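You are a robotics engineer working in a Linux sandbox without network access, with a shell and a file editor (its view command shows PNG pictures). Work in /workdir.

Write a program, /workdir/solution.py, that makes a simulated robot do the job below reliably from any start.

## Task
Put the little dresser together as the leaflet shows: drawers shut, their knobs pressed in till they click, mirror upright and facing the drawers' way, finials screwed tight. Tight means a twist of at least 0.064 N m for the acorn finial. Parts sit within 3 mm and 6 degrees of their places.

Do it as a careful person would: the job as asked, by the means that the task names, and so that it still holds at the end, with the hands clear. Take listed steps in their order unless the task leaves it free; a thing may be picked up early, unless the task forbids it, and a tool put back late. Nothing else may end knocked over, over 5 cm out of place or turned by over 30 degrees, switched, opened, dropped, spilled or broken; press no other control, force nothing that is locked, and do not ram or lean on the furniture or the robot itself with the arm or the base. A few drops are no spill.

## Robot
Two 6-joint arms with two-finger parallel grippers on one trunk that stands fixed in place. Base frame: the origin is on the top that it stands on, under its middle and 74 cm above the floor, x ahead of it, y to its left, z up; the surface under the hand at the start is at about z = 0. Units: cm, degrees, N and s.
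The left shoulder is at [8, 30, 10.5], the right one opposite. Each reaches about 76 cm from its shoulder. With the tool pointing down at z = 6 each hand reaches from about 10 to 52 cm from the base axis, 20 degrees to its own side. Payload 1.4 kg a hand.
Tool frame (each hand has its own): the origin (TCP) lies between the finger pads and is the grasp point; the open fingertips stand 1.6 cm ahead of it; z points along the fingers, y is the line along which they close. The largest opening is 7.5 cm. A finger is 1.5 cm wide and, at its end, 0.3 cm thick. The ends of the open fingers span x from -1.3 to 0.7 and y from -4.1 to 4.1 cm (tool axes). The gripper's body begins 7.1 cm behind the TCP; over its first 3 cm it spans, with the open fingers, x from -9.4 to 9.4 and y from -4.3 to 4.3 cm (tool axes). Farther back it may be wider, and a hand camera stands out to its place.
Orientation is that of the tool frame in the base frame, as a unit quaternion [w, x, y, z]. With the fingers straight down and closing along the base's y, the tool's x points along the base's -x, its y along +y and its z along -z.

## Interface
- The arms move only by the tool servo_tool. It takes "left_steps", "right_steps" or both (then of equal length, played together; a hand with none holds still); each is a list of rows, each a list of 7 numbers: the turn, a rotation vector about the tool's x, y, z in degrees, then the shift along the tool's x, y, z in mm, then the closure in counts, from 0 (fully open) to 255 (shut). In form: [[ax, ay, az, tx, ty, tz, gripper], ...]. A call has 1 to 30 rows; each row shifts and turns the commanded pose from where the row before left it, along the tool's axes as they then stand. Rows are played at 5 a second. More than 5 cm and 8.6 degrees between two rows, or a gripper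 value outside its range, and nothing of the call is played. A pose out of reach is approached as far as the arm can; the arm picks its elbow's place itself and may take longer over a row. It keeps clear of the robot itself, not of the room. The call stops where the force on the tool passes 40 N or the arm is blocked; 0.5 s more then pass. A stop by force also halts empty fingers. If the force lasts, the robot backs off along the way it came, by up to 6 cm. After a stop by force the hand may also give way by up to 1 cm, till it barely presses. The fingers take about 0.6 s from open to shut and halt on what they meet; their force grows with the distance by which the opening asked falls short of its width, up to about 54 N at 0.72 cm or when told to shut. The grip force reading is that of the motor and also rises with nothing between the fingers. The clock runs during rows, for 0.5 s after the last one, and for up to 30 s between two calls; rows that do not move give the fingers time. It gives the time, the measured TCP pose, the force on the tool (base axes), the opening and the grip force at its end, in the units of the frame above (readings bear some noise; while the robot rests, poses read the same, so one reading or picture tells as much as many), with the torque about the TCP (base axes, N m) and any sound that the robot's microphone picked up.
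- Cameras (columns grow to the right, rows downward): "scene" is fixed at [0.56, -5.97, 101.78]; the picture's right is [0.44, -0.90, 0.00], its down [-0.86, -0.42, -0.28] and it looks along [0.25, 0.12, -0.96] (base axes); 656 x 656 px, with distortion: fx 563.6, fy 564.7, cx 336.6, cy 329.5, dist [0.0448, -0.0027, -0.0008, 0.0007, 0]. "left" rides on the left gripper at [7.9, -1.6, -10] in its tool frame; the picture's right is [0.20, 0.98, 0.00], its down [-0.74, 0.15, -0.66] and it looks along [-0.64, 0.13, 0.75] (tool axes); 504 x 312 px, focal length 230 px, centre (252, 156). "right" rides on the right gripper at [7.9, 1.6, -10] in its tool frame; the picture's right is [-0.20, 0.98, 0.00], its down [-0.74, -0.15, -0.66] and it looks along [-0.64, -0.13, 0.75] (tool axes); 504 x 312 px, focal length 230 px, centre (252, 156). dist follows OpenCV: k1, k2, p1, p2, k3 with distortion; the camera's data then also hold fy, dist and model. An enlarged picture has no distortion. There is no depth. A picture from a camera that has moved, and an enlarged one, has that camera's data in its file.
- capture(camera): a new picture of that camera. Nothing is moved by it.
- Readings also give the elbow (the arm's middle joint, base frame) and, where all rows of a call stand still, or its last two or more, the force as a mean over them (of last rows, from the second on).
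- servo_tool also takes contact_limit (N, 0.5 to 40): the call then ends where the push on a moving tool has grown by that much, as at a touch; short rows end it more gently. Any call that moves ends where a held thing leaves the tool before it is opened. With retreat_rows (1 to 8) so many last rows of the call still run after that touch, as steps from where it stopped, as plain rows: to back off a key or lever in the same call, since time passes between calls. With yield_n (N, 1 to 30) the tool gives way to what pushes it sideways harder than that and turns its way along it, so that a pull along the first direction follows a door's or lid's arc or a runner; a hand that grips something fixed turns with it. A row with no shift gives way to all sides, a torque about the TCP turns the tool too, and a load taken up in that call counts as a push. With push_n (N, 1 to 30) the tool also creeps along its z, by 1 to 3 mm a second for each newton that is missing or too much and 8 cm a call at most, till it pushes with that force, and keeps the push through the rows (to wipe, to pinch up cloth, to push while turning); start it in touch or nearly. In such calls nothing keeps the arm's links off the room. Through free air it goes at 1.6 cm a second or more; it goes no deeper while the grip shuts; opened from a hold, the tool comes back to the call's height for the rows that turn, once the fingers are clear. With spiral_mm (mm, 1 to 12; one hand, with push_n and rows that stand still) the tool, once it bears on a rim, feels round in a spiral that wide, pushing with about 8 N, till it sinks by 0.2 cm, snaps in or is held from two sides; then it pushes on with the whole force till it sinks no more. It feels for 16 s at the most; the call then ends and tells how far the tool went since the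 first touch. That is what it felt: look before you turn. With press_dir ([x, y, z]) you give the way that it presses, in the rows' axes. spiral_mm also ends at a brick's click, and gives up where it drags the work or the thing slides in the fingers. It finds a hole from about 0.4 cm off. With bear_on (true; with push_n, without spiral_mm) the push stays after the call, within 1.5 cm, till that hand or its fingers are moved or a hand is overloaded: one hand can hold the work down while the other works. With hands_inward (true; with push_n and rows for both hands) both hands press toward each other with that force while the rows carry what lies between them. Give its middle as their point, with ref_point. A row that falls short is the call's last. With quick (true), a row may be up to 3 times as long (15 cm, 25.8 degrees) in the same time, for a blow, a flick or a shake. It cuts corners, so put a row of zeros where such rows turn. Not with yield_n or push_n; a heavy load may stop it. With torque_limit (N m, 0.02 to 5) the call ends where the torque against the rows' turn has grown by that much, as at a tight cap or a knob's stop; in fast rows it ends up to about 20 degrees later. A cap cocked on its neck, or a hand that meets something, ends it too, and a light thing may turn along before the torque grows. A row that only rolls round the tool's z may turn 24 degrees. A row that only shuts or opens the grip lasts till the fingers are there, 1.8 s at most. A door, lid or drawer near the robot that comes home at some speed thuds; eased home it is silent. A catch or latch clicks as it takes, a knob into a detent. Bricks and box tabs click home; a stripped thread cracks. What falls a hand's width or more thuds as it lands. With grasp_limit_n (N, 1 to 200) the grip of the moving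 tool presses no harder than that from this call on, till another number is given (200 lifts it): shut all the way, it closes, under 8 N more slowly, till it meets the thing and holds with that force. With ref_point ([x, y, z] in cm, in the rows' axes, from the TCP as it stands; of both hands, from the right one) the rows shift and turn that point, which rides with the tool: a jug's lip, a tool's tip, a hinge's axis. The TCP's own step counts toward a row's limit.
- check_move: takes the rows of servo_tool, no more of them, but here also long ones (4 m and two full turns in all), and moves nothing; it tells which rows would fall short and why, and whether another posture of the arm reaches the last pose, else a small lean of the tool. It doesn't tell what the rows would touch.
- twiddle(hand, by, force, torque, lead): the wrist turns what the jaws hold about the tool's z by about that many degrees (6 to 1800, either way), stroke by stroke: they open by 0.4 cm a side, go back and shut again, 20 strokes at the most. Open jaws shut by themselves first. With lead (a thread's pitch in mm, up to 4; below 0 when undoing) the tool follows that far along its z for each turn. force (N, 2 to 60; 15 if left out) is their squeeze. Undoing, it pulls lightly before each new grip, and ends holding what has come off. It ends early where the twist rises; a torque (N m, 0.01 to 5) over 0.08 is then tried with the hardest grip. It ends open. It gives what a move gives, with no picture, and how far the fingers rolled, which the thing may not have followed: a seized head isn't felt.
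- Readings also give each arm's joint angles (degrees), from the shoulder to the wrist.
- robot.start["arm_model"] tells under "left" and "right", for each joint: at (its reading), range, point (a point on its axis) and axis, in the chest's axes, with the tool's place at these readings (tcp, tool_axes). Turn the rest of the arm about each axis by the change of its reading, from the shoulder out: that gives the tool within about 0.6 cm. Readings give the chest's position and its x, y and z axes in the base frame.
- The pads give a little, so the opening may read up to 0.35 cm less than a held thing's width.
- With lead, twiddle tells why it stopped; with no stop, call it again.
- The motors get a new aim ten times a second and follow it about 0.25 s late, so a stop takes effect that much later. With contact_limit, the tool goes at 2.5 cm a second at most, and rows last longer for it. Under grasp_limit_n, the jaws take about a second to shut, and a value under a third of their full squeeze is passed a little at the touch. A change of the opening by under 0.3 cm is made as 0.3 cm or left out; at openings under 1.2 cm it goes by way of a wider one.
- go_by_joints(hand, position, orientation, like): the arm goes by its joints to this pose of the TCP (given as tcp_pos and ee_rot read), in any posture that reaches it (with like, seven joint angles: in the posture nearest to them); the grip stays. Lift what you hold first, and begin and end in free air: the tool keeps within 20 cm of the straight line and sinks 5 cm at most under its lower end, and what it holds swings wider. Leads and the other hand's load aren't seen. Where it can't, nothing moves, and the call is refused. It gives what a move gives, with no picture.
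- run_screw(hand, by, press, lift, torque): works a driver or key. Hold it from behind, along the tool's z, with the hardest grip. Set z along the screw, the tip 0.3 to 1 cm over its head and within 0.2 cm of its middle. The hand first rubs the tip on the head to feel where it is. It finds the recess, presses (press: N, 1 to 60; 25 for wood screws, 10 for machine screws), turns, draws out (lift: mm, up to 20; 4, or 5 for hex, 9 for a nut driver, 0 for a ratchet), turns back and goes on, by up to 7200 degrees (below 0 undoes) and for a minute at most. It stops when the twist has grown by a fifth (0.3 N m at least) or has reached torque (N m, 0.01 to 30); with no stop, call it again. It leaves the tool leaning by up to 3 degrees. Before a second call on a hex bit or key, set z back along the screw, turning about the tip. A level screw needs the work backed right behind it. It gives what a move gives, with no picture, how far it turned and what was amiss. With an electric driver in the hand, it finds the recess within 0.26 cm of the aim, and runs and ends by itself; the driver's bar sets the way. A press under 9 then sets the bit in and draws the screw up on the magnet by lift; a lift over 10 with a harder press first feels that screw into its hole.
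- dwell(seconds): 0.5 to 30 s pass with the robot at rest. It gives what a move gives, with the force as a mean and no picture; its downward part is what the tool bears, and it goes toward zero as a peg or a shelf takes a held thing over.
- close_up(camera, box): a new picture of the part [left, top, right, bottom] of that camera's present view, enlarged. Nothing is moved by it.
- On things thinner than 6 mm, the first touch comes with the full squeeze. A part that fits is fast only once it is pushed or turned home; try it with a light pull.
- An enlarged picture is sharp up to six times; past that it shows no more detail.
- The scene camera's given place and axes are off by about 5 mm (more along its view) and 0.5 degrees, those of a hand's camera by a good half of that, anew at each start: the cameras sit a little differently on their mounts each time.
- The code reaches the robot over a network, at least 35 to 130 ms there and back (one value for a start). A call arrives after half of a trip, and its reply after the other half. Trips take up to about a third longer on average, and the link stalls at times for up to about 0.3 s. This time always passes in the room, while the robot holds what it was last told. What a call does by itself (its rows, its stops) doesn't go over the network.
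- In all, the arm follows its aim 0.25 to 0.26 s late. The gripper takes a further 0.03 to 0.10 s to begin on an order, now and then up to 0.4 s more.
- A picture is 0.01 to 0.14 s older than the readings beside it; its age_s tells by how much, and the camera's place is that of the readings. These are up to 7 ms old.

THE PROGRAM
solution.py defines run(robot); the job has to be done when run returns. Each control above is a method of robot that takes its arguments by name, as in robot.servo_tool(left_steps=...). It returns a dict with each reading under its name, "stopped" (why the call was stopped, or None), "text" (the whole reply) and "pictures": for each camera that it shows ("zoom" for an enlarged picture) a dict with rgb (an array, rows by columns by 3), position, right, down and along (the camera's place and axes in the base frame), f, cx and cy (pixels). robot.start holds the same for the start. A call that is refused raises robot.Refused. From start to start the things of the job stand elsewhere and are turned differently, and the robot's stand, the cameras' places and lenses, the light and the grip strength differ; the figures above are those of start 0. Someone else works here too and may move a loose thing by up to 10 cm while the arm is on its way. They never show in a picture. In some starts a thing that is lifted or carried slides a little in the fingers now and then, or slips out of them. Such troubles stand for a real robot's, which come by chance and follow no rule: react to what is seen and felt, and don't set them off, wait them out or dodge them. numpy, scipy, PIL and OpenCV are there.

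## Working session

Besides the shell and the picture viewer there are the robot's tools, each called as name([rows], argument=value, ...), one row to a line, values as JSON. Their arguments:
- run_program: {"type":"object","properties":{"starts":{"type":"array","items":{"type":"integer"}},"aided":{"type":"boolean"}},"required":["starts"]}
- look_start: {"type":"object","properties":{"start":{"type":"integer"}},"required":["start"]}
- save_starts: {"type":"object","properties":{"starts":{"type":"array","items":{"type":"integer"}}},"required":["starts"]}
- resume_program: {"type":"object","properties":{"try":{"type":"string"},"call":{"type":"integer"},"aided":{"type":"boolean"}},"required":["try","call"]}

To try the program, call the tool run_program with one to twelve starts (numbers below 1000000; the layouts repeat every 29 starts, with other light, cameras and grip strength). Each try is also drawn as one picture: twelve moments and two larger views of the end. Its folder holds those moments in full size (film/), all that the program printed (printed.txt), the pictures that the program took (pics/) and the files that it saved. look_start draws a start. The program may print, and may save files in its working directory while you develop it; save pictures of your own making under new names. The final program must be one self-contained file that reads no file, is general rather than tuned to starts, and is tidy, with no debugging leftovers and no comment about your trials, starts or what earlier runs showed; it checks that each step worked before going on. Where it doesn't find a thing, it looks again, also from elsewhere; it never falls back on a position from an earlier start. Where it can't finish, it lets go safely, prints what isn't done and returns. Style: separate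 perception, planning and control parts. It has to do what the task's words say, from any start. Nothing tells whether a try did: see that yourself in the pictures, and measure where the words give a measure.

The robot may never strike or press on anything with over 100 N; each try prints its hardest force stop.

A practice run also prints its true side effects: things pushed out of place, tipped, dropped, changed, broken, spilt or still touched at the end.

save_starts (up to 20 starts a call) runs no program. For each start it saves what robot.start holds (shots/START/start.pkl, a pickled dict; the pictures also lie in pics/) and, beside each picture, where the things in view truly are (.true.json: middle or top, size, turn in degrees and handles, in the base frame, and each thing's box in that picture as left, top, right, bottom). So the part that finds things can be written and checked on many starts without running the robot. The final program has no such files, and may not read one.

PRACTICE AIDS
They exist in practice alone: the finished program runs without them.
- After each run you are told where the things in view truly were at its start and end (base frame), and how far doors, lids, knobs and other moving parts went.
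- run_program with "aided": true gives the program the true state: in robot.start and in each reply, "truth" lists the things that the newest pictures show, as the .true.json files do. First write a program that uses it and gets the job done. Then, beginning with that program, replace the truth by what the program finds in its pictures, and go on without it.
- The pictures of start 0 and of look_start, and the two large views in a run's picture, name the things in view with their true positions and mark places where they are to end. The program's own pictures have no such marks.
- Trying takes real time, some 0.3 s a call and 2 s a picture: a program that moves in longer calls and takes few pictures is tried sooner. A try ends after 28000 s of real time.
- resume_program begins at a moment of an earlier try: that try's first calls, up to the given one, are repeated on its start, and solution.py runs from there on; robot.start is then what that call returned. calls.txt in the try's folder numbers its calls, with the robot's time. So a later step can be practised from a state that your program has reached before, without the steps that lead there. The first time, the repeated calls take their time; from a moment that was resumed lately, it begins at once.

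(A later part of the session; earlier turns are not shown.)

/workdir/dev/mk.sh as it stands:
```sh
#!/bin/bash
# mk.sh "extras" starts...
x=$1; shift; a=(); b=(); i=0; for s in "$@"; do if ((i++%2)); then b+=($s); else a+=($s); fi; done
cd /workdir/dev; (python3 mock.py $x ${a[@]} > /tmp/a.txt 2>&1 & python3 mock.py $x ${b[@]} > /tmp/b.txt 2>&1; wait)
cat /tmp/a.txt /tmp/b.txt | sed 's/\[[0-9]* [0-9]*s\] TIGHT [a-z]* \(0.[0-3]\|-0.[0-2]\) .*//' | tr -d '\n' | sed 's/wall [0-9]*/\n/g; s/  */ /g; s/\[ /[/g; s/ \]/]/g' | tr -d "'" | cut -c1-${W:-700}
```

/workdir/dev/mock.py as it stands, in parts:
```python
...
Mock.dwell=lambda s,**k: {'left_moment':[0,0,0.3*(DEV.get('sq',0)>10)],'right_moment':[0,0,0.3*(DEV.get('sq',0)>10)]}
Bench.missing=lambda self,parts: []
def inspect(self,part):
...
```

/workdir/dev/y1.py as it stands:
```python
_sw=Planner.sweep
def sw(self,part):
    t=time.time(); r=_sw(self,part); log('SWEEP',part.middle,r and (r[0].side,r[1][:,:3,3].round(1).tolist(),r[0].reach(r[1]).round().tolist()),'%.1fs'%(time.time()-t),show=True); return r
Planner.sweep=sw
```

```bash
cd /workdir; cat src/55_skills.py
```

```text
class Worker:
    """Moves that need both the eyes and the hands: going, looking, taking and putting in."""

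    def __init__(self, robot):
        self.link = Link(robot)
        self.bench = Bench(self.link)
        self.planner, self.seat, self.dropped = Planner(self.bench), None, []

    @contextlib.contextmanager
    def trying(self, hand, tool):
        """If what is done at a pose of the tool goes wrong, the planner is to prefer others from then on."""
        self.planner.failures.append((hand, tool))
        yield
        self.planner.failures.pop()

    def travel(self, hand, goal, insist=True):
        """Goes round everything to a posture. If need be, the other arm makes way."""
        self.unbrace(hand)
        if insist and not hand.other.load:
            self.make_way(hand, [hand.kinematics.forward(goal)], 1.0)
        for margin, yielding in ((1.5, False), (1.5, True), (0.8, False)):
            if yielding and not (insist and not hand.other.load and self.rest(hand.other)):
                continue
            way = self.planner.room(hand).path(hand.posture, goal, margin)
            if way is not None:
                with contextlib.suppress(Guarded):
                    return hand.follow(way[1:], 0.8)
        raise Barred(f'the {hand.side} arm found no free way')

    def rest(self, hand):
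        """Draws an arm back over its own base. Tells whether it had to move."""
        self.unbrace(hand)
        if np.abs(hand.posture - REST).max() < 5:
            return False
        self.travel(hand, REST, insist=False)
        return True

    def open_up(self, hand, gap):
        """Sets the gap of an empty hand, after taking it to where there is room for that."""
        self.unbrace(hand)
        back = self.planner.room(hand, gap).way_out(hand.posture, 1.6) if gap > hand.gap + 0.3 else None
        if back is not None and back.any():
            hand.glide(pose(back) @ hand.pose, pace=0.4)
        hand.set_gap(gap)

    def make_way(self, hand, tools, margin=4.0):
        """Sends the other arm to rest unless it is well clear of where a hand is to work."""
        joints = hand.kinematics.solve(np.array(tools))
        if bead_gaps(np.concatenate(hand.body.spheres(joints, hand.gap)[:3], 1), hand.other.bulk()).min() < margin:
            self.rest(hand.other)

    def watch(self, hand, points, **wishes):
        """Takes a hand's camera to where it sees some points. Tells whether it got to such a place."""
        goal = self.planner.vantage(hand, points, **wishes)
        with contextlib.suppress(Barred):
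            if goal is not None and np.abs(goal - hand.posture).max() > 0.2:
                self.travel(hand, goal, insist=False)
            return goal is not None
        return False

    def look(self, hands, subjects, points=None, wide=True, doubt=1.0, also=(), least=0.33):
        """Measures some parts in new pictures, and some more if they show. Tells whether all of the first were seen."""
        views = [self.bench.view(hand) for hand in hands if wide]
        views += [view for view in (self.bench.close_view(hand, points) for hand in hands if points is not None) if view]
        parts = list(dict.fromkeys([*subjects, *also]))
        for part in parts:
            part.loosen(doubt)
        return bool(views) and set(subjects) <= set(self.bench.measure(views, parts, least))

    def free_hands(self, point):
        """The hands that hold nothing, the one nearer to a point first."""
        return sorted((hand for hand in self.link.hands if not hand.load), key=lambda hand: norm(hand.kinematics.points[0] - point))

    def inspect(self, part):
        """Looks at a part from close above, to be sure of it and of how it lies. Tells whether it is there."""
        bench, thought = self.bench, (part.parent, part.local, part.play)
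        for hand, toward in itertools.product(self.free_hands(part.middle), (-EZ, EY - EZ)):
            if not self.watch(hand, np.vstack([part.surroundings(1.5), part.surroundings(-0.5)]), toward=2 * toward):
                continue
            wide = bench.view(hand)
            part.loosen(3)
            if part in bench.measure([wide], [part], 0.5) or bench.find(part, [wide], part.middle, 5):
                if not part.kind.turned or part not in bench.loose():
                    return True
                close = bench.close_view(hand, part.surroundings(0.8))
                if close and (bench.lodge(part) or bench.orient(part, [close]) > 0.6):
                    part.loosen(4 if part.play else 1)
                    if part in bench.measure([wide, close], [part], 0.5):
                        return True
            part.known, (part.parent, part.local, part.play) = True, thought
        part.known = False
        return False

    def search(self, part):
        """Looks for a part with every camera from afar, then in its holders, then over each stretch of the bench in turn."""
        bench, last, shunned, part.known = self.bench, part.middle, [], False
        for hand in self.link.hands:
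            self.rest(hand)
        if self.spot(part, bench.all_views(), bench.board.middle, 48, shunned):
            return
        for frame, play in bench.holders(part):
            part.ride(bench.board, frame, play)
            if self.inspect(part):
                return
        stretches = apply(bench.board.pose, [(x, y, 0) for x in (0, 18, -18, 35, -35) for y in (-14, -1, 12)])
        for middle in sorted(stretches, key=lambda point: norm(point - last)):
            hand = self.free_hands(middle)[0]
            if (self.watch(hand, middle + 7 * np.array([EX, -EX, EY, -EY]), toward=-2 * EZ)
                    and self.spot(part, [bench.view(hand)], middle, 18, shunned)):
                return
        raise Trouble(f'the {part.name} was not found')

    def spot(self, part, views, middle, radius, shunned):
        """Inspects what looks like a part in some views, near a point. False leads join the shunned places."""
        self.bench.measure(views)
        views = [view.frozen() for view in views]
        for _ in range(3):
            if not self.bench.find(part, views, middle, radius, shunned):
                break
            shunned.append(part.middle)
            if self.inspect(part):
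                return True
        return False

    def locate(self, part):
        """Makes sure of where a part lies."""
        if not (part.known and self.inspect(part)):
            self.search(part)

    def review(self):
        """Looks whether the loose things are still where they were, and finds those that are not. Returns the ones that moved."""
        places = {part: part.middle for part in self.bench.missing(self.bench.loose())}
        for part in places:
            self.locate(part)
        return [part for part, place in places.items() if norm(part.middle - place) > 1.5]

    def take(self, part, choice, force=30):
        """Closes a hand on a part."""
        hand, grip = choice.hand, choice.grip
        with self.trying(hand, choice.start @ grip.tool):
            self.approach(part, choice)
            self.close_on(hand, part, grip, force)
        held = inverse(hand.pose) @ part.pose
        axis, point = held[:3, :3] @ grip.axis, apply(held, grip.point)
        held = shift(y=-point[1]) @ turn_about(point, np.cross(axis, EY), angle_between(axis, EY)) @ held
        part.ride(hand.node, hand.pose @ held, ((0.2, 0.08, 0.2), (1.5, 3.0, 1.5)), inverse(held))
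        hand.load = part

    def approach(self, part, choice):
        """Brings the open fingers round a part, looking at it, and at what else may have been moved, on the way.

        The hung mirror may be hidden by a post, which then guides the hand."""
        hand, grip = choice.hand, choice.grip
        part.place(choice.start)
        planned = part.pose
        for first in (True, False):
            self.make_way(hand, [planned @ grip.tool])
            self.open_up(hand, grip.width + self.planner.SPARE)
            back = self.planner.room(hand).retreat(hand.kinematics.solve(planned @ grip.tool), 3.5)
            self.travel(hand, hand.reach(pose(back) @ planned @ grip.tool))
            postures = np.array([hand.joints, hand.other.joints])
            for moved in self.review() if first else []:
                raise Trouble(f'the {moved.name} has been moved')
            if np.abs(postures - [hand.joints, hand.other.joints]).max() < 1:
                break
            part.place(planned)
        hung = part is self.bench.mirror and part.parent is self.bench.chest
        subjects, also = ([], [part] + self.bench.posts) if hung else ([part], [])
        for first in (True, False):
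            near = apply(part.pose, grip.point + 2.2 * np.array(list(itertools.product((-1, 1), repeat=3))))
            if not self.look([hand], subjects, near if not first or part.kind.turned else None, first, 1.0 if first else 0.4, also, 0.48):
                self.locate(part)
                raise Trouble(f'the {part.name} is not where it was')
            if first:
                hand.glide(pose(unit(back) * max(norm(back) - 1.6, 1.9)) @ part.pose @ grip.tool)
        hand.settle(part.pose @ grip.tool, tolerance=0.15 if part.kind.turned else 0.2, tries=3 + 2 * part.kind.turned)

    def close_on(self, hand, part, grip, force):
        """Shuts the fingers on a part, above what it lies on. Their gap tells if they have caught a knob's holder instead."""
        gap = hand.gap
        for rise in (0.05, 0.1, 0.2, 0.3):
            shut = moved_beads(hand.pose[None], finger_beads(grip.width - PAD_GIVE))
            if box_gaps(shut, self.planner.obstacles([part]))[0] < 0.2 + 0.08 * (part.kind is KNOB):
                hand.glide(shift(z=rise) @ part.pose @ grip.tool)
        hand.set_gap(0, force)
        for _ in range(3):
            if part.kind is KNOB and part.parent is self.bench.board and hand.gap > grip.width - 0.075:
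                hand.set_gap(round(gap, 1))
                higher = shift(z=0.17) @ hand.pose
                hand.settle(higher, tolerance=0.07)
                hand.set_gap(0, force)
        if not -0.55 < hand.gap - grip.width < 0.3:
            self.let_go(hand, grip.width)
            self.locate(part)
            raise Trouble(f'the fingers missed the {part.name}')

    def lift(self, hand):
        """Raises what a hand has taken, gently at first in case the fingers have caught something fixed."""
        low, name = hand.pose, hand.load.name
        for rise, pace, least in ((1.5, 0.2, -0.5), (LIFT, 0.3, 1.2)):
            hand.glide(shift(z=rise) @ low, pace=pace, free=False)
            moved = (hand.pose - low)[:3, 3]
            if moved[2] < least or norm(moved[:2]) > 0.8 + 0.3 * moved[2]:
                self.planner.failures.append((hand, low))
                hand.glide(low, pace=0.2, free=False)
                self.let_go(hand)
                raise Trouble(f'the {name} would not lift')
        hand.settle(shift(z=LIFT + min(self.bench.follow_load(hand), 1.5)) @ low, tolerance=0.5, tries=2)

    def let_go(self, hand, width=None, retreat=None):
        """Opens the fingers a little and draws them off whatever they held, through some poses if given."""
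        part, hand.load = hand.load, None
        if part and part.parent is hand.node and not self.bench.lodge(part):
            part.lay(self.bench.resting(part))
        hand.relax()
        hand.set_gap(min((width or hand.gap + 0.2) + self.planner.SPARE, OPEN))
        hand.glide(*retreat or [pose(self.planner.room(hand).retreat(hand.posture, 2.0)) @ hand.pose], pace=0.4)

    def set_down(self, hand, end):
        """Lowers a hand's load into a pose, and lets go once it is down."""
        part = hand.load

        def tool(rise):
            return shift(z=rise) @ end @ inverse(part.local)

        with self.trying(hand, tool(0)):
            self.make_way(hand, [tool(0)])
            self.travel(hand, hand.reach(tool(LIFT)))
            self.bench.follow_load(hand)
            if not any(self.look([hand], [part], part.corners, doubt=doubt) for doubt in (1, 4)):
                raise Trouble(f'the {part.name} is not in the hand as it should be')
            hand.settle(tool(2.5), apply(end, part.shape.middle), 0.15, 3)
            hand.glide(tool(0.5), pace=0.15, free=False)
            if norm((hand.pose - tool(0.5))[:3, 3]) < 0.5:
                hand.settle(tool(0.5), tolerance=0.12)
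            hand.glide(tool(-0.05), pace=0.08, free=False)
            for sway in (0.2, 0.5):
                if (hand.pose - tool(0))[2, 3] > 0.45:
                    hand.press(tool(0), -2.0 * EZ, part.middle, sway, 14)
                    hand.relax()
            if (hand.pose - tool(0))[2, 3] > 0.6:
                hand.glide(tool(LIFT), free=False)
                raise Trouble(f'the {part.name} would not go down')
        part.lay(end)
        self.bench.lodge(part)
        self.let_go(hand)

    def move(self, part, choice):
        """Takes a part and sets it down elsewhere."""
        self.take(part, choice)
        self.lift(choice.hand)
        self.set_down(choice.hand, choice.end)

    def nudge(self, part):
        """Pushes a finial out of a place where no grip fits."""
        plan, thought = part.kind is FINIAL and self.planner.sweep(part), part.middle
        if not plan:
            raise Trouble(f'the {part.name} cannot be brought into reach')
        hand, tools = plan
        self.make_way(hand, tools)
        self.unbrace(hand)
        hand.set_gap(0, 15)
        self.travel(hand, hand.reach(shift(z=2.5) @ tools[0]))
        if self.look([hand], [part], part.surroundings(1.5), least=0.48):
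            start, end = shift(*(part.middle - thought)[:2]) @ tools
            hand.glide(shift(z=2.0) @ start, start)
            hand.glide(end, pace=0.06, free=False)
            part.lay(pose((end - start)[:3, 3] * 0.7) @ part.pose)
            hand.glide(shift(z=3.0) @ blend(start, end, 0.85))

    def put_away(self, hand):
        """Sets a hand's load down on a free place. Tells whether there is one that suits the grip."""
        end = self.planner.drop_off(hand)
        if end is not None:
            self.set_down(hand, end)
        return end is not None

    def pick_up(self, part, ends, hands, liking, force):
        """Gets a part into a hand, with a grip that suits some poses. If need be, it is first set down elsewhere."""
        for hand in self.link.hands:
            choice = hand.load is part and hand in hands and self.planner.go_on(hand, ends, liking)
            if choice:
                return choice
            if hand.load and not self.put_away(hand):
                raise Trouble(f'there is no place for the {hand.load.name}')
        for _ in range(4):
            if not part.known or part.parent is None:
                self.locate(part)
            choice = self.planner.choose(part, ends, hands, liking)
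            if choice:
                self.take(part, choice, force)
                self.lift(choice.hand)
                return choice
            choice = self.planner.station(part, ends, hands, liking, self.planner.work_zones([])[:1])
            if choice:
                self.move(part, choice)
            else:
                self.nudge(part)
        raise Trouble(f'no grip suits the {part.name}')

    def fetch(self, seat, hands, hover, until, liking=None, force=30, before=0.0):
        """Carries a part to its line, or so far before that, hover short of the seat. The grip lets it go in as far as until."""
        choice = self.pick_up(seat.part, seat.stages(hover, until, before), hands, liking, force)
        hand, self.seat, seat.until = choice.hand, seat, until
        seat.local = seat.local @ inverse(seat.pose(until)) @ choice.end
        if seat.cornered:
            self.planner.pick_corner(hand, seat)
        self.make_way(hand, [seat.tool(short) for short in (hover, until)])
        goal = seat.stages(hover, until, before)[0] @ inverse(seat.part.local)
        with self.trying(hand, goal):
            if distance(hand.pose, goal)[0] < 3.5 and distance(hand.pose, goal)[1] < 15:
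                hand.glide(goal)
            else:
                self.travel(hand, hand.reach(goal))
        self.bench.follow_load(hand)
        return hand

    @staticmethod
    def swept(hand, tools, gap, force=np.zeros(3)):
        """Spheres that fill an arm at some poses of its tool: as they lie, and as the robot reads or, at a last push, commands them."""
        joints = hand.reach(tools)
        read = joints - hand.offsets.at(tools)
        read = np.vstack([read, read[-1] + hand.kinematics.bending(read[-1], force)])
        return np.concatenate(hand.body.spheres(joints, gap)[:3], 1).reshape(-1, 4), hand.body.guarded(read, gap).reshape(-1, 4)

    def watch_entry(self, hand, seat, **wishes):
        """Brings the other hand's camera to where it sees a held part enter."""
        ahead = self.swept(hand, [seat.tool(seat.depth + 0.6, 1, 1), seat.tool(0)], hand.gap + 1.5)
        self.watch(hand.other, seat.landmarks(), spheres=ahead, **wishes)

    def brace(self, hand, seat, spheres, force, **wishes):
        """Holds the chest down with a hand's shut fingers, clear of some spheres. Tells whether there is room to."""
        self.unbrace(hand)
        if hand.gap > 0.2:
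            hand.set_gap(0, 15)
        goal = self.planner.brace(hand, seat, spheres, force, **wishes)
        if goal is None:
            return False
        local = inverse(self.bench.chest.pose) @ hand.kinematics.forward(goal)
        self.travel(hand, hand.reach(shift(z=2.0) @ self.bench.chest.pose @ local), insist=False)
        if not self.look([hand], [self.bench.chest]) and self.bench.missing([self.bench.chest]):
            raise Trouble('the chest is not where it was')
        hand.bracing = self.bench.chest.pose @ local
        hand.glide(hand.bracing, pace=0.12, free=False)
        hand.press(hand.bracing, -force * EZ, apply(hand.bracing, FINGERTIP))
        return True

    @staticmethod
    def unbrace(hand):
        if hand.bracing is not None:
            hand.bracing = None
            hand.relax()
            hand.glide(shift(z=2.0) @ hand.pose, pace=0.3)

    def check(self, seat, first=False):
        """Measures a part against its seat with both hands' cameras."""
        subjects = [seat.part] + (self.bench.posts if seat.part is self.bench.mirror else [seat.base])
        carriers = [node for node in seat.base.chain() if node is not self.bench.board]
        if seat.base in self.bench.posts:
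            carriers += self.bench.posts + [self.bench.mirror]
        if self.look(self.link.hands, subjects, seat.landmarks(1.2), first, 1.0 if first else 0.5, carriers):
            return
        for hand in self.link.hands:
            if hand.load is seat.part:
                self.bench.follow_load(hand)
        if not self.look(self.link.hands, subjects, seat.landmarks(1.2), True, 3.0, carriers):
            raise Trouble(f'the {seat.part.name} or its seat is not where it was')

    def size_up(self, hand, seat):
        """Measures a held part before it goes in, and sets it down again if the fingers would be in its way."""
        self.check(seat, first=True)
        if box_gaps(moved_beads(seat.tool(seat.until)[None], finger_beads(hand.gap)), self.planner.obstacles())[0] < 0.1:
            self.unbrace(hand.other)
            self.put_away(hand)
            raise Trouble(f'the {seat.part.name} sits badly in the hand')

    def line_up(self, hand, seat, *stage, tolerance=0.1):
        """Brings a held part to a stage of its way, in free air."""
        for _ in range(3):
            hand.settle(seat.tool(*stage), apply(seat.pose(*stage), seat.tip), tolerance, 3)
            self.check(seat)
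            aim = seat.pose(*stage)
            miss = apply(aim, seat.tip) - apply(seat.part.pose, seat.tip)
            if norm(np.cross(miss, seat.way_in)) < 1.3 * tolerance and norm(miss) < 0.25 and seat.part.angle_to(aim) < 2:
                break

    def enter(self, hand, seat, force, firm):
        """Lets a held part find its opening, with a light push that sways more and more, and a firm one once it sinks.

        A turned part that misses is then offered nearer or farther, for that is what the hand's camera tells least well."""
        self.size_up(hand, seat)
        turned = seat.part.kind.turned
        for farther in (0, 0, -0.3, 0.25, -0.45, 0.4, -0.15, 0.1):
            if turned:
                seat.offset = farther * unit((seat.entry - hand.camera.pose[:3, 3]) @ seat.pose()[:3, :3] * (1, 1, 0))
            self.line_up(hand, seat, seat.depth + 0.35, 1, 1)
            hand.glide(seat.tool(seat.depth - 0.15, 1, 1), pace=0.06, free=False)
            for sway in (0.1, 0.25, 0.45):
                if seat.short() > seat.depth - 0.28:
                    hand.press(seat.tool(min(seat.short(), seat.depth) - 0.2, turned), force * seat.way_in, seat.entry, sway, 14)
            if seat.depth - seat.catch - 0.15 < seat.short() < seat.depth - 0.12:
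                hand.press(seat.tool(seat.depth - seat.catch - 0.3, turned), firm * seat.way_in, seat.entry, 0.1, 12)
            if self.caught(hand, seat):
                return
        raise Trouble(f'the {seat.part.name} would not go in')

    def hook_in(self, hand, seat, force, forces=()):
        """Lands a held part on its leading corner, draws that against the walls, sinks it and sets the part straight.

        With further forces, it is pushed home as well."""
        self.size_up(hand, seat)
        for share in (0.4, 0.3, 0.5) * 3:
            self.line_up(hand, seat, seat.depth + 0.6, 1, 1, tolerance=0.12)
            tip, down = apply(seat.pose(seat.depth), seat.tip), force * seat.way_in
            drawing = -share * force * seat.pose()[:3, :3] @ seat.inward
            hand.glide(seat.tool(seat.depth - 0.3, 1, 1), pace=0.06, free=False)
            hand.press(seat.tool(seat.depth - 0.35, 1, 1), 0.4 * down, tip, rows=5)
            hand.press(seat.tool(seat.depth - 0.4, -0.4, 1), 0.4 * down + drawing, tip, rows=10)
            for stage, sway in (((seat.depth - 0.6, -0.4, 1), 0.2), ((seat.depth - 0.7, -0.4, 0), 0.1)):
                if norm(seat.aside()) < 0.8:
                    hand.press(seat.tool(*stage), down + 0.7 * drawing, tip, sway, 14)
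            if self.caught(hand, seat):
                if not forces or self.push_home(hand, seat, forces):
                    return
                self.draw_back(hand, seat)
        raise Trouble(f'the {seat.part.name} would not go in')

    def caught(self, hand, seat):
        """Tells whether a held part has found its opening. If not, it is drawn back."""
        self.check(seat)
        if seat.caught:
            return True
        self.draw_back(hand, seat)
        return False

    @staticmethod
    def draw_back(hand, seat):
        hand.relax()
        hand.glide(pose((seat.short(seat.tip) - seat.depth - 0.5) * seat.way_in) @ hand.pose, pace=0.12, free=False)

    def push_home(self, hand, seat, forces):
        """Pushes a held part on, harder and harder. Tells whether it is then seen in its place."""
        for force in forces:
            hand.press(seat.tool(-0.05), force * seat.way_in, seat.entry, 0.15, 12)
            self.check(seat)
            if seat.short() < (0.1 if force < 10 else 0.2) or seat.short() > seat.depth - 0.2:
                break
        return seat.short() < 0.3 and seat.part.angle_to(seat.pose()) < 3.5

    def leave(self, hand, seat, retreat=None):
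        """Lets go of a part in its seat."""
        seat.part.ride(seat.base, seat.pose(max(seat.short(), 0)), seat.play, pose(seat.mouth))
        self.let_go(hand, retreat=retreat)

    def stroke(self, hand, finial, swing, squeeze):
        """Grips a finial, swings round it, opens and comes back. Returns the torque at the end of the swing, or None if it missed."""
        tools, gap, torque = pose(apply(finial.pose, finial.kind.head)) @ np.array(swing), hand.gap, None
        hand.settle(tools[0], tolerance=0.22, tries=2)
        try:
            hand.set_gap(0, squeeze)
            if hand.gap > 2.0:
                hand.glide(*tools[1:], pace=1.1, free=False)
                torque = np.mean([self.link.call('dwell', seconds=0.5)[hand.side + '_moment'][2] for _ in range(1 + 2 * (squeeze > 10))])
        finally:
            hand.set_gap(round(gap, 1))
        if torque is not None:
            hand.glide(*tools[::-1], pace=1.3)
        return torque

    def lose(self, part):
        """Notes that a part has fallen and has to be searched for."""
        part.lay(self.bench.resting(part))
        part.known = False
        self.dropped.append(part)

    def ease_off(self):
        """Takes all strain off the hands, and draws them and their loads back from the dresser."""
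        for hand in sorted(self.link.hands, key=lambda hand: hand.bracing is not None):
            if hand.bracing is not None:
                self.planner.failures.append((hand, hand.bracing))
            for action in (Hand.relax, self.unbrace, self.free_load):
                with contextlib.suppress(Trouble):
                    action(hand)

    def free_load(self, hand):
        """Gets a hand's load out of its seat. The chest is let go, and so is a finial on its stud, which would pull the post along."""
        part, seat = hand.load, self.seat
        if part is self.bench.chest:
            self.let_go(hand)
        elif part and hand.gap < 0.3:
            hand.load = None
            self.lose(part)
        elif part and seat and seat.part is part and -1 < seat.short() < seat.depth + 1 and norm(seat.aside()) < 1.5:
            with contextlib.suppress(Trouble):
                self.check(seat, first=True)
            if part.kind is FINIAL and seat.caught:
                self.leave(hand, seat)
            elif seat.short() < seat.depth + 0.3:
                self.draw_back(hand, seat)

    def recover(self, afresh):
        """Sees how things stand after trouble. Afresh, what the hands hold, bar the mirror, is set down to be taken anew."""
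        self.ease_off()
        self.bench.follow_board()
        while self.dropped:
            self.search(self.dropped.pop())
        self.review()
        for hand in self.link.hands:
            if afresh and hand.load not in (None, self.bench.mirror):
                self.put_away(hand)
```

```bash
cd /workdir; cat src/60_job.py
```

```text
# ======================================================================================================
# The job
# ======================================================================================================

TIGHT = 0.1  # N m: the twist to be felt on a finial, with a margin over the 0.064 asked for
SETBACKS = (Trouble, ArithmeticError, LookupError, TypeError, ValueError, StopIteration)


class Job(Worker):
    """The leaflet's steps. After trouble each is begun again, and goes on from what has been reached."""

    def __init__(self, robot):
        super().__init__(robot)
        self.shutting, self.clicked = {}, []

    def survey(self):
        bench = self.bench
        if not bench.board.known:
            views = bench.find_board()
            if bench.find(bench.chest, views, bench.board.middle, 14):
                for finial in bench.finials:
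                    bench.find(finial, views, apply(bench.board.pose, (25, -5, 0)), 24)
        if not bench.chest.known:
            self.search(bench.chest)
        for finial in sorted(bench.finials, key=lambda part: not part.known):
            with contextlib.suppress(Trouble):
                self.locate(finial)

    def set_chest(self):
        """Slides the chest to where both arms can work on it, with its front toward the robot."""
        chest = self.bench.chest
        if not chest.known:
            self.search(chest)
        for _ in range(6):
            route = self.planner.chest_route()
            self.clear(self.planner.work_zones(route))
            if not route:
                return
            choice = self.planner.drag(route)
            if choice is None:
                raise Trouble('the chest cannot be reached')
            hand = choice.hand
            self.take(chest, choice, 45)
            self.make_way(hand, [frame @ choice.grip.tool for frame in choice.end[::4]])
            hand.glide(*[frame @ inverse(chest.local) for frame in choice.end], pace=0.5, free=False)
            self.let_go(hand)
            if not self.look([hand], [chest], doubt=2, least=0.48):
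                self.locate(chest)

    def clear(self, zones):
        """Moves the parts that lie about out of some zones, where a hand can get at them."""
        for part in self.bench.loose()[1:]:
            if part.parent is None and box_gaps(moved_beads(part.pose[None], part.kind.beads), zones)[0] < 0.3:
                self.locate(part)
                choice = self.planner.station(part, zones=zones)
                if choice:
                    self.move(part, choice)

    def drawer_seat(self, index):
        return Seat(self.bench.drawers[index], self.bench.chest, shift((5.3, -5.3)[index], -5.635, 4.02), EY, (0, 9.63, 0), 9.63,
                    0.8, ((0.06, 0.4, 0.08), (0.5, 0.3, 0.6)), (1.5, 0, 0), (0, 0, 0.1))

    def put_drawer(self, index):
        seat, hand = self.drawer_seat(index), self.link.left
        if seat.part.parent is seat.base:
            return self.shut_again(seat)
        self.fetch(seat, [hand], seat.depth + 1.8, 3.0)
        grip = inverse(seat.part.local)
        lifting = [shift(z=rise) @ turn_about((0, -0.25, 2.1), EX, lean) @ grip for rise, lean in ((1.5, 5), (3.0, 15), (4.2, 25))]
        shutting = self.shutting[seat.part] = shift(0, -1.25, 1.0) @ turn(EX, 25) @ pose(axes=grip[:3, :3]) @ pose(-FINGERTIP)
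        ahead = [seat.pose(3.0) @ tool for tool in [grip] + lifting] + [seat.pose() @ shutting]
        self.hold_chest(hand.other, seat, self.swept(hand, ahead, 3.0, 5 * seat.way_in), 14)
        self.enter(hand, seat, 1.5, 1.5)
        for short in (6.0, 3.0):
            hand.glide(seat.tool(short), pace=0.15, free=False)
            if seat.short() > short + 0.5:
                hand.press(seat.tool(short), 1.5 * seat.way_in, seat.entry, 0.3, 14)
                hand.relax()
        self.check(seat)
        if seat.short() > 5:
            raise Trouble('the drawer jams')
        seat.local = shift(z=-0.15) @ seat.local
        self.leave(hand, seat, [seat.part.pose @ tool for tool in lifting])
        self.check(seat, first=True)
        return self.shut_drawer(hand, seat, shutting)

    def hold_chest(self, *arguments, **wishes):
        if not self.brace(*arguments, **wishes):
            raise Trouble('there is no room to hold the chest down')

    def shut_drawer(self, hand, seat, shutting):
        """Pushes a drawer in with the shut fingers, which have a given pose in its frame."""
        before = seat.pose(seat.short() + 0.9) @ shutting
        hand.glide(shift(z=max(hand.pose[2, 3] - before[2, 3], 2.2)) @ before)
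        hand.set_gap(0, 15)
        hand.glide(before)
        hand.glide(seat.pose() @ shutting, pace=0.12, free=False)
        for force in (3, 7, 12):
            hand.press(seat.pose() @ shutting, force * seat.way_in, apply(seat.pose() @ shutting, FINGERTIP))
            seat.part.place(seat.pose(np.clip((seat.pose() @ shutting - hand.pose)[:3, 3] @ seat.way_in, 0, 3)))
            hand.relax()
            self.check(seat, first=True)
            if seat.short() < 0.15:
                break
        hand.glide(seat.pose(1.5) @ shutting, shift(z=2.5) @ seat.pose(1.5) @ shutting)
        self.unbrace(hand.other)
        if seat.short() > 0.25:
            raise Trouble('the drawer would not shut')

    def shut_again(self, seat):
        """Looks at a drawer in the chest, and shuts it, beside its knob, if it stands open."""
        hand, seat.local = self.link.left, shift(z=-0.15) @ seat.local
        self.rest(hand.other)
        self.watch(hand, apply(seat.part.pose, list(itertools.product((-5, 5), (-3, 0), (-2, 2)))), toward=seat.way_in - EZ)
        if not any(self.look([hand], [seat.part, seat.base], doubt=doubt) for doubt in (1, 4)):
            raise Trouble('the drawer is not where it was')
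        if seat.short() > 0.2:
            shutting = shift(x=-2.8) @ self.shutting[seat.part]
            self.travel(hand, hand.reach(shift(z=4) @ seat.pose(seat.short() + 0.9) @ shutting))
            self.hold_chest(hand.other, seat, self.swept(hand, [seat.pose() @ shutting], 3.0), 14)
            self.shut_drawer(hand, seat, shutting)

    def check_drawers(self):
        for index in (0, 1):
            self.shut_again(self.drawer_seat(index))

    def knob_seat(self, index):
        return Seat(self.bench.knobs[index], self.bench.drawers[index], shift(0, -0.99, 0.1) @ turn(EX, -90), EZ, (0, 0, 0.88), 0.88,
                    0.3, ((0.02, 0.02, 0.2), (1.0, 1.0, 0)))

    def put_knob(self, index):
        """Sets a knob into its hole and presses it home. One that is in the hole already is gripped anew there."""
        seat, hand = self.knob_seat(index), self.link.left

        def liking(tool):
            along = tool[:3, 2] @ seat.way_in
            return 2 * along if along > 0.6 else -99

        if seat.part in self.clicked:
            return
        entered = seat.part.parent is seat.base
        if entered:
            choice = self.planner.choose(seat.part, [], [hand], liking)
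            if choice is None:
                raise Trouble('the knob cannot be reached')
            self.take(seat.part, choice, 54)
            seat.local = seat.local @ turn(EZ, yaw_of(inverse(seat.pose()) @ seat.part.pose))
        else:
            self.fetch(seat, [hand], seat.depth + 1.6, 0, liking, 54)
        try:
            self.hold_chest(hand.other, seat, self.swept(hand, [seat.tool(0)], 3.5, 14 * seat.way_in), 22)
            self.link.sounds.clear()
            if not entered:
                self.enter(hand, seat, 2.0, 2.0)
            self.click_in(hand, seat)
        finally:
            if hand.load and seat.caught:
                self.leave(hand, seat)
        self.check(seat)
        self.unbrace(hand.other)

    def click_in(self, hand, seat):
        """Presses a knob harder and harder till it is heard. The other hand bears down and pushes back."""
        other = hand.other
        with contextlib.suppress(Blocked):
            for force in (5, 8, 11, 14, 16, 18, 21):
                holding = -max(22, 10 + force) * EZ - 0.7 * max(force - 7, 0) * seat.way_in
                self.link.play({hand: hand.pressing(seat.tool(0), force * seat.way_in, seat.entry, 0.05, 10),
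                                other: other.pressing(other.bracing, holding, apply(other.bracing, FINGERTIP))})
                if self.link.heard('snap', 'click'):
                    break
                self.check(seat)
        self.link.play({hand: hand.easing(), other: other.easing()})
        if not self.link.heard('snap', 'click'):
            raise Trouble('the knob did not click')
        self.clicked.append(seat.part)
        self.check(seat)

    def rail_seat(self):
        return Seat(self.bench.rail, self.bench.chest, shift(0, 2.07, 6.6), -EZ, (0, 0, 0), 0.8, 0.4,
                    ((0.05, 0.05, 0.1), (3.0, 0.5, 0.4)), (11, 3.2, 0), (0.35, 0.3, 0), (6.0, 0.4, 0))

    def post_seat(self, index):
        return Seat(self.bench.posts[index], self.bench.chest, flat((-8.8, 8.8)[index], 2.07, 6.64, 180 * index), -EZ, (0, 0, 0), 1.95, 0.5,
                    ((0.03, 0.03, 0.15), (1.0, 1.0, 1.5)), (7, 7, 0), (0.35, 0.35, 0), (0.6, 0.6, 0))

    def put_tenon(self, seat):
        """Sets the rail or a post into the chest's top, while the other hand holds the chest down and watches."""
        if seat.part.parent is seat.base:
            return
        hand = self.fetch(seat, self.link.hands, seat.depth + 2.0, 0, force=54)
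        ahead = self.swept(hand, [seat.tool(seat.depth + 0.6, 1, 1), seat.tool(0)], hand.gap + 1.5, 15 * seat.way_in)
        across = seat.entry - hand.camera.pose[:3, 3]
        braced = self.brace(hand.other, seat, ahead, 16, blind=5.0, across=across)
        if not braced:
            self.watch_entry(hand, seat, across=across)
        self.hook_in(hand, seat, 5.0 if braced else 2.2, (5, 10, 15, 20, 27))
        self.leave(hand, seat)
        self.check(seat)
        self.unbrace(hand.other)

    def mirror_seat(self):
        return Seat(self.bench.mirror, self.bench.chest, shift(0, 2.11, 10.84), -EZ, (0, -0.04, 7.52), 2.73, 0.6,
                    ((0.1, 0.08, 0.05), (9.0, 0.3, 0.4)), (0, 2.5, 0), (0.1, 0, 0), (7.9, 0, 0))

    def put_mirror(self):
        seat, axes = self.mirror_seat(), self.bench.chest.pose[:3, :3]
        if seat.part.parent is seat.base:
            return
        hover = seat.depth + 0.8
        hand = self.fetch(seat, self.link.hands, hover, 0, force=45, before=3.0)
        self.watch_entry(hand, seat, across=axes[:, 0], toward=axes[:, 1])
        self.check(seat, first=True)
        self.pass_between(hand, seat, hover)
        self.hook_in(hand, seat, 1.5)
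        self.line_up(hand, seat, 1.7)
        hand.glide(seat.tool(0), pace=0.08, free=False)
        if not self.push_home(hand, seat, (1.5, 3, 6)):
            raise Trouble('the mirror would not go into its cradles')
        self.leave(hand, seat)
        seat.part.pivot = pose(MIRROR_PINS)
        self.see_mirror(self.link.hands, seat)

    def see_mirror(self, hands, seat):
        """Measures the hung mirror, with as much of its posts as shows."""
        if not any(self.look(hands, [seat.part], seat.landmarks(1.2), True, doubt, self.bench.posts + [seat.base], 0.42) for doubt in (1, 3)):
            raise Trouble('the mirror is not where it was')

    def pass_between(self, hand, seat, hover):
        """Brings the mirror in between the cradles from the front."""
        for _ in range(5):
            for _ in range(2):
                hand.settle(seat.stages(hover, 0, 1.7)[0] @ inverse(seat.part.local), tries=3)
                self.check(seat)
            hand.glide(seat.tool(hover), pace=0.12, free=False)
            self.check(seat)
            if norm(seat.aside()) < 0.5 and seat.part.angle_to(seat.pose()) < 3:
                return
        raise Trouble('the mirror would not pass between the posts')

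    def finial_seat(self, index):
        """The seat on a post for the finial that is on it, or else for one that is held or lies nearest."""
        post = self.bench.posts[index]
        finial = min((part for part in self.bench.finials if part.parent is not self.bench.posts[1 - index]),
                     key=lambda part: (part.parent is None, not part.known, norm(part.middle - post.middle)))
        return Seat(finial, post, shift(z=14.45), -EZ, (0, 0, 0), 1.05, 0.31, ((0.03, 0.03, 0.2), (1.5, 1.5, 0)))

    def put_finial(self, index):
        seat = self.finial_seat(index)
        if seat.part.parent is not seat.base:
            hand = self.fetch(seat, self.link.hands, seat.depth + 2.1, 0.6, force=20)
            self.watch_entry(hand, seat, across=[seat.entry - hand.camera.pose[:3, 3], EZ])
            self.enter(hand, seat, 1.5, 4)
            self.link.sounds.clear()
            self.leave(hand, seat)
            fallen = self.link.heard('thud')
        else:
            fallen = not any(self.watch(hand, seat.landmarks(2.0), across=EZ) and self.see_finial(hand, seat, True)
                             for hand in self.free_hands(seat.entry))
        if fallen:
            self.lose(seat.part)
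            raise Trouble('the finial has fallen off')
        self.screw_down(self.link.hands[index], seat)

    def see_finial(self, hand, seat, wide):
        """Measures a finial on its stud. Tells whether it is there."""
        dresser = [self.bench.chest, self.bench.mirror] + self.bench.posts
        return any(self.look([hand], [seat.part], seat.landmarks(2.0), wide, doubt, dresser) for wide, doubt in ((wide, 0.6), (True, 2.0)))

    def screw_down(self, hand, seat):
        """Turns a finial down its stud. Once it is tight, the fingers slip on it at a twist that their squeeze sets."""
        finial, gap = seat.part, 3.6
        swing = self.planner.swing(hand, finial, gap)
        if len(swing) < 8:
            raise Trouble('there is no room to turn the finial')
        tools = pose(apply(finial.pose, finial.kind.head)) @ np.array(swing)
        self.make_way(hand, tools[::3])
        self.open_up(hand, gap)
        self.travel(hand, hand.reach(shift(z=3.0) @ tools[0] @ shift(z=-1.0)))
        self.hold_chest(hand.other, seat, self.swept(hand, tools[::3], gap), 16, blind=0.0)
        heights, idle, tight, squeeze = [], [], 0, 18
        for _ in range(1100 // len(swing)):
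            if not self.see_finial(hand, seat, not heights):
                raise Trouble('the finial is not on its stud')
            heights.append(seat.short())
            running = len(idle) < 3 or 0.14 < heights[-1] < heights[-4] - 0.03
            torque = self.stroke(hand, finial, swing, 8 if running else squeeze)
            if torque is not None and running:
                idle.append(torque)
            elif torque is not None:
                tight = tight + 1 if torque - np.median(idle[-6:]) > TIGHT else 0
                squeeze = min(squeeze + (heights[-1] < 0.2), 40)
            if tight == 2:
                break
        hand.glide(shift(z=3.0) @ hand.pose @ shift(z=-1.0), pace=0.4)
        self.unbrace(hand.other)
        if tight < 2 or heights[-1] > 0.25:
            raise Trouble('the finial would not screw down')

    def mirror_lean(self):
        return np.degrees(difference(self.bench.chest.pose, self.bench.mirror.pose)[3])

    def set_upright(self):
        """Stands the hung mirror upright, and looks from the side whether it stays so."""
        seat, lean = self.mirror_seat(), 9.0
        mirror, ahead = seat.part, seat.base.pose[:3, 1]
        choice = self.planner.choose(mirror, [seat.pose()], self.link.hands)
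        if choice is None:
            raise Trouble('the mirror cannot be reached')
        hand = choice.hand
        for count in range(7):
            self.watch(hand.other, mirror.surroundings(0), across=ahead,
                       spheres=self.swept(hand, [shift(z=rise) @ seat.pose() @ choice.grip.tool for rise in (0, 4)], 4.6))
            for _ in range(2):
                self.see_mirror([hand.other], seat)
            if abs(self.mirror_lean()) < 2.2 + 0.4 * count:
                return
            lean = float(np.clip(lean - 0.7 * self.mirror_lean() * (count > 0), 0, 15))
            choice.start = mirror.pose
            self.take(mirror, choice, 20)
            self.rehang(hand, seat, lean)
            self.link.call('dwell', seconds=12)
        raise Trouble('the mirror will not stay upright')

    def rehang(self, hand, seat, lean):
        """Sets the mirror's pins down against the rear cheeks of the cradles, which keep it from rolling backward."""
        aim = seat.pose() @ shift(y=0.55) @ turn_about(MIRROR_PINS, EX, lean) @ inverse(seat.part.local)
        try:
            hand.relax()
            hand.glide(shift(z=0.3) @ hand.pose, shift(z=0.3) @ aim, pace=0.08, free=False)
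            hand.glide(shift(z=-0.15) @ aim, pace=0.05, free=False)
        finally:
            hand.load = None
            seat.part.ride(seat.base, seat.pose(), seat.play, pose(MIRROR_PINS))
            hand.relax()
            for gap in (1.7, 2.3, 3.2, 4.2):
                hand.set_gap(gap)
        hand.glide(pose(self.planner.room(hand).retreat(hand.posture, 2.5)) @ hand.pose, pace=0.3)

    def clear_hands(self):
        for hand in self.link.hands:
            self.rest(hand)

    def steps(self):
        def both(name, action):
            return [(f'{name} {index + 1}', functools.partial(action, index)) for index in (0, 1)]

        return [('survey', self.survey), ('chest', self.set_chest), *both('drawer', self.put_drawer), *both('knob', self.put_knob),
                ('rail', lambda: self.put_tenon(self.rail_seat())), *both('post', lambda index: self.put_tenon(self.post_seat(index))),
                ('mirror', self.put_mirror), *both('finial', self.put_finial), ('drawers shut', self.check_drawers),
                ('mirror upright', self.set_upright), ('hands clear', self.clear_hands)]

    def attempt(self, name, step):
        """Does a step. After trouble it sees how things stand, and tries again."""
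        self.planner.failures.clear()
        for count in range(7):
            try:
                if count:
                    self.recover(afresh=count > 1)
                    self.regain_chest()
                return step()
            except SETBACKS as trouble:
                print(f'{name}: {trouble}')
        raise Trouble(f'{name} failed')

    def regain_chest(self):
        """Sets the chest back if it has been moved, as long as it can be taken by its sockets."""
        bench = self.bench
        if bench.board.known and not any(post.parent is bench.chest for post in bench.posts) and len(self.planner.chest_route()) > 6:
            if all(not hand.load or self.put_away(hand) for hand in self.link.hands):
                self.set_chest()

    def give_up(self):
        """Sets down what the hands hold, and takes them clear."""
        for action in (self.ease_off, *(functools.partial(self.unload, hand) for hand in self.link.hands), self.clear_hands):
            with contextlib.suppress(*SETBACKS):
                action()

    def unload(self, hand):
        if hand.load and not self.put_away(hand):
            part = hand.load
            spot = next(places[0] for places in itertools.islice(self.planner.places(part), 1, None) if places)
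            level = apply(spot, part.shape.middle) - part.middle
            self.set_down(hand, shift(*level[:2], BOARD_TOP - part.corners[:, 2].min()) @ part.pose)


def run(robot):
    job = Job(robot)
    steps = job.steps()
    for index, (name, step) in enumerate(steps):
        try:
            job.attempt(name, step)
        except Trouble:
            job.give_up()
            print('Not done:', ', '.join(name for name, _ in steps[index:]))
            return
    print('The dresser is assembled.')
```

```bash
cd /workdir/dev; grep -n "follow_load" mock.py || sed -i 's/^Bench.missing=lambda self,parts: \[\]/Bench.missing=lambda self,parts: []\nBench.follow_load=lambda self,hand: 0.0/' mock.py; time W=400 ./mk.sh "y1.py" $(seq 0 28)
```

```text
S0 [73 160s] MOVE knob left [[-32.0, 0.0], [1.0, -12.0]][114 259s] MOVE knob left [[-32.0, -8.0], [0.0, -13.0]][406 1012s] end pics 162 cpu 17 
S2 [98 229s] MOVE knob left [[-32.0, -8.0], [-32.0, 1.0]][301 736s] MOVE finial right [[28.0, -13.0], [0.0, -11.0]][402 996s] end pics 162 cpu 19 
S4 [107 248s] MOVE knob left [[-32.0, -8.0], [-32.0, 1.0]][399 982s] end pics 162 cpu 17 
S6 [97 226s] MOVE knob left [[-32.0, -8.0], [-32.0, 1.0]][236 571s] SWEEP [13.6 -23.3 1.21] (right, [[14.4, -26.9, 2.0], [14.4, -20.9, 2.0]], [[1.0, -2.0, 51.0, -16.0, 25.0, 87.0], [19.0, -3.0, 50.0, -24.0, 34.0, 68.0]]) 4.3s[393 980s] end pics 160 cpu 22 
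S8 [98 224s] MOVE knob left [[-32.0, -8.0], [-32.0, 1.0]][391 973s] end pics 159 cpu 21 
S10 [97 228s] MOVE knob left [[-32.0, -8.0], [-32.0, 1.0]][379 947s] end pics 159 cpu 17 
S12 [28 63s] TIGHT right -0.5 [travel, brace, hold_chest, put_drawer, attempt][105 240s] MOVE knob left [[-32.0, -8.0], [-32.0, 1.0]][242 582s] MOVE finial right [[26.0, -6.0], [-1.0, -11.0]][323 780s] MOVE finial right [[30.0, -15.0], [0.0, -12.0]][425 1051s] end pics 168 cpu 30 
S14 [2 9s] MOVE finial right [[13.0, 1.0], [34.0, -11.0]][115 266s] MOVE knob left [[-32.0, -8.0], [-32.0, 1.0]][262 643s] MOVE finial right [[33.0, -12.0], [-1.0, -11.0]][286 701s] TIGHT left 0.4 [close_on, take, take][345 847s] SWEEP [11.7 -28.8 1.21] (right, [[12.8, -31.5, 2.1], [12.8, -25.5, 2.1]], [[-16.0, 9.0, 48.0, -18.0, -10.0, -48.0], [2.0, 8.0, 50.0, -18.0, 1.0, -62.0]]) 2.8s[352 873s] S
S16 [95 217s] MOVE knob left [[-32.0, -8.0], [-32.0, 1.0]][243 595s] MOVE finial right [[33.0, -15.0], [0.0, -12.0]][323 796s] FAILED finial 2 AttributeError("Mock object has no attribute capture")[323 796s] Traceback (most recent call last): File "/workdir/dev/harness.py", line 132, in run try: job.attempt(name, step) if hasattr(job, attempt) else step() ~~~~~~~~~~~^^^^^^^^^^^^ File "/workdir/src
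S18 [97 220s] MOVE knob left [[-32.0, -8.0], [-32.0, 1.0]][245 600s] MOVE finial right [[29.0, -9.0], [-1.0, -11.0]][409 1019s] end pics 162 cpu 22 
S20 [95 205s] MOVE knob left [[-31.0, -8.0], [-32.0, 1.0]][390 959s] end pics 159 cpu 16 
S22 [95 213s] MOVE knob left [[-32.0, -8.0], [-32.0, 1.0]][243 588s] TIGHT right 0.4 [settle, approach, take][384 953s] end pics 159 cpu 16 
S24 [95 214s] MOVE knob left [[-32.0, -8.0], [-31.0, 1.0]][293 704s] MOVE finial right [[34.0, -34.0], [0.0, -14.0]][398 982s] end pics 162 cpu 21 
S26 [97 226s] MOVE knob left [[-31.0, -8.0], [-32.0, 1.0]][240 587s] MOVE finial right [[28.0, -8.0], [-2.0, -12.0]][322 796s] FAILED finial 2 AttributeError("Mock object has no attribute capture")[322 796s] Traceback (most recent call last): File "/workdir/dev/harness.py", line 132, in run try: job.attempt(name, step) if hasattr(job, attempt) else step() ~~~~~~~~~~~^^^^^^^^^^^^ File "/workdir/src
S28 [97 220s] MOVE knob left [[-32.0, -8.0], [-31.0, 1.0]][244 583s] MOVE finial right [[19.0, -5.0], [-2.0, -12.0]][403 991s] end pics 162 cpu 22 
S1 [98 224s] MOVE knob left [[-32.0, -8.0], [-32.0, 1.0]][244 585s] MOVE finial right [[26.0, -6.0], [1.0, -14.0]][409 1007s] end pics 162 cpu 20 
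S3 [98 231s] MOVE knob left [[-31.0, -8.0], [-31.0, 1.0]][300 744s] MOVE finial right [[39.0, -15.0], [0.0, -11.0]][402 1004s] end pics 162 cpu 22 
S5 [97 219s] MOVE knob left [[-32.0, -8.0], [-32.0, 1.0]][238 576s] MOVE finial right [[29.0, -16.0], [0.0, -11.0]][402 997s] end pics 162 cpu 19 
S7 [108 248s] MOVE knob left [[-32.0, -8.0], [-32.0, 1.0]][256 627s] MOVE finial left [[24.0, -17.0], [-1.0, -14.0]][418 1033s] end pics 165 cpu 22 
S9 [2 9s] MOVE finial right [[13.0, -0.0], [33.0, -3.0]][115 266s] MOVE knob left [[-31.0, -8.0], [-32.0, 1.0]][400 983s] end pics 162 cpu 19 
S11 [18] drawer 1: there is no room to hold the chest down[20 36s] FAILED drawer 1 AttributeError("Mock object has no attribute close_up")[20 36s] Traceback (most recent call last): File "/workdir/dev/harness.py", line 132, in run try: job.attempt(name, step) if hasattr(job, attempt) else step() ~~~~~~~~~~~^^^^^^^^^^^^ File "/workdir/src/60_job.py", line 361, in attempt self.recover(afresh=count >
S13 [98 230s] MOVE knob left [[-32.0, -8.0], [-32.0, 1.0]][245 601s] MOVE finial right [[28.0, -17.0], [-1.0, -11.0]][409 1022s] end pics 162 cpu 21 
S15 [107 242s] MOVE knob left [[-31.0, -8.0], [-31.0, 1.0]][327 813s] TIGHT right 0.4 [enter, put_finial, attempt][401 1006s] end pics 162 cpu 20 
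S17 [2 8s] MOVE finial right [[12.0, -1.0], [31.0, -13.0]][115 269s] MOVE knob left [[-32.0, -8.0], [-32.0, 1.0]][404 1002s] end pics 161 cpu 20 
S19 [2 10s] MOVE finial right [[14.0, -1.0], [35.0, -7.0]][115 272s] MOVE knob left [[-32.0, -8.0], [-31.0, 1.0]][403 1010s] end pics 162 cpu 18 
S21 [105 237s] MOVE knob left [[-32.0, -8.0], [-32.0, 1.0]][315 770s] MOVE finial right [[41.0, -6.0], [0.0, -14.0]][419 1042s] end pics 165 cpu 23 
S23 [98 231s] MOVE knob left [[-31.0, -8.0], [-31.0, 1.0]][239 579s] MOVE finial right [[24.0, -19.0], [-1.0, -11.0]][402 991s] end pics 162 cpu 21 
S25 [95 215s] MOVE knob left [[-32.0, -8.0], [-32.0, 1.0]][381 954s] end pics 159 cpu 16 
S27 [18] drawer 1: there is no room to hold the chest down[20 37s] FAILED drawer 1 AttributeError("Mock object has no attribute close_up")[20 37s] Traceback (most recent call last): File "/workdir/dev/harness.py", line 132, in run try: job.attempt(name, step) if hasattr(job, attempt) else step() ~~~~~~~~~~~^^^^^^^^^^^^ File "/workdir/src/60_job.py", line 361, in attempt self.recover(afresh=count >
real	5m25.833s
user	8m51.368s
sys	0m39.346s
```

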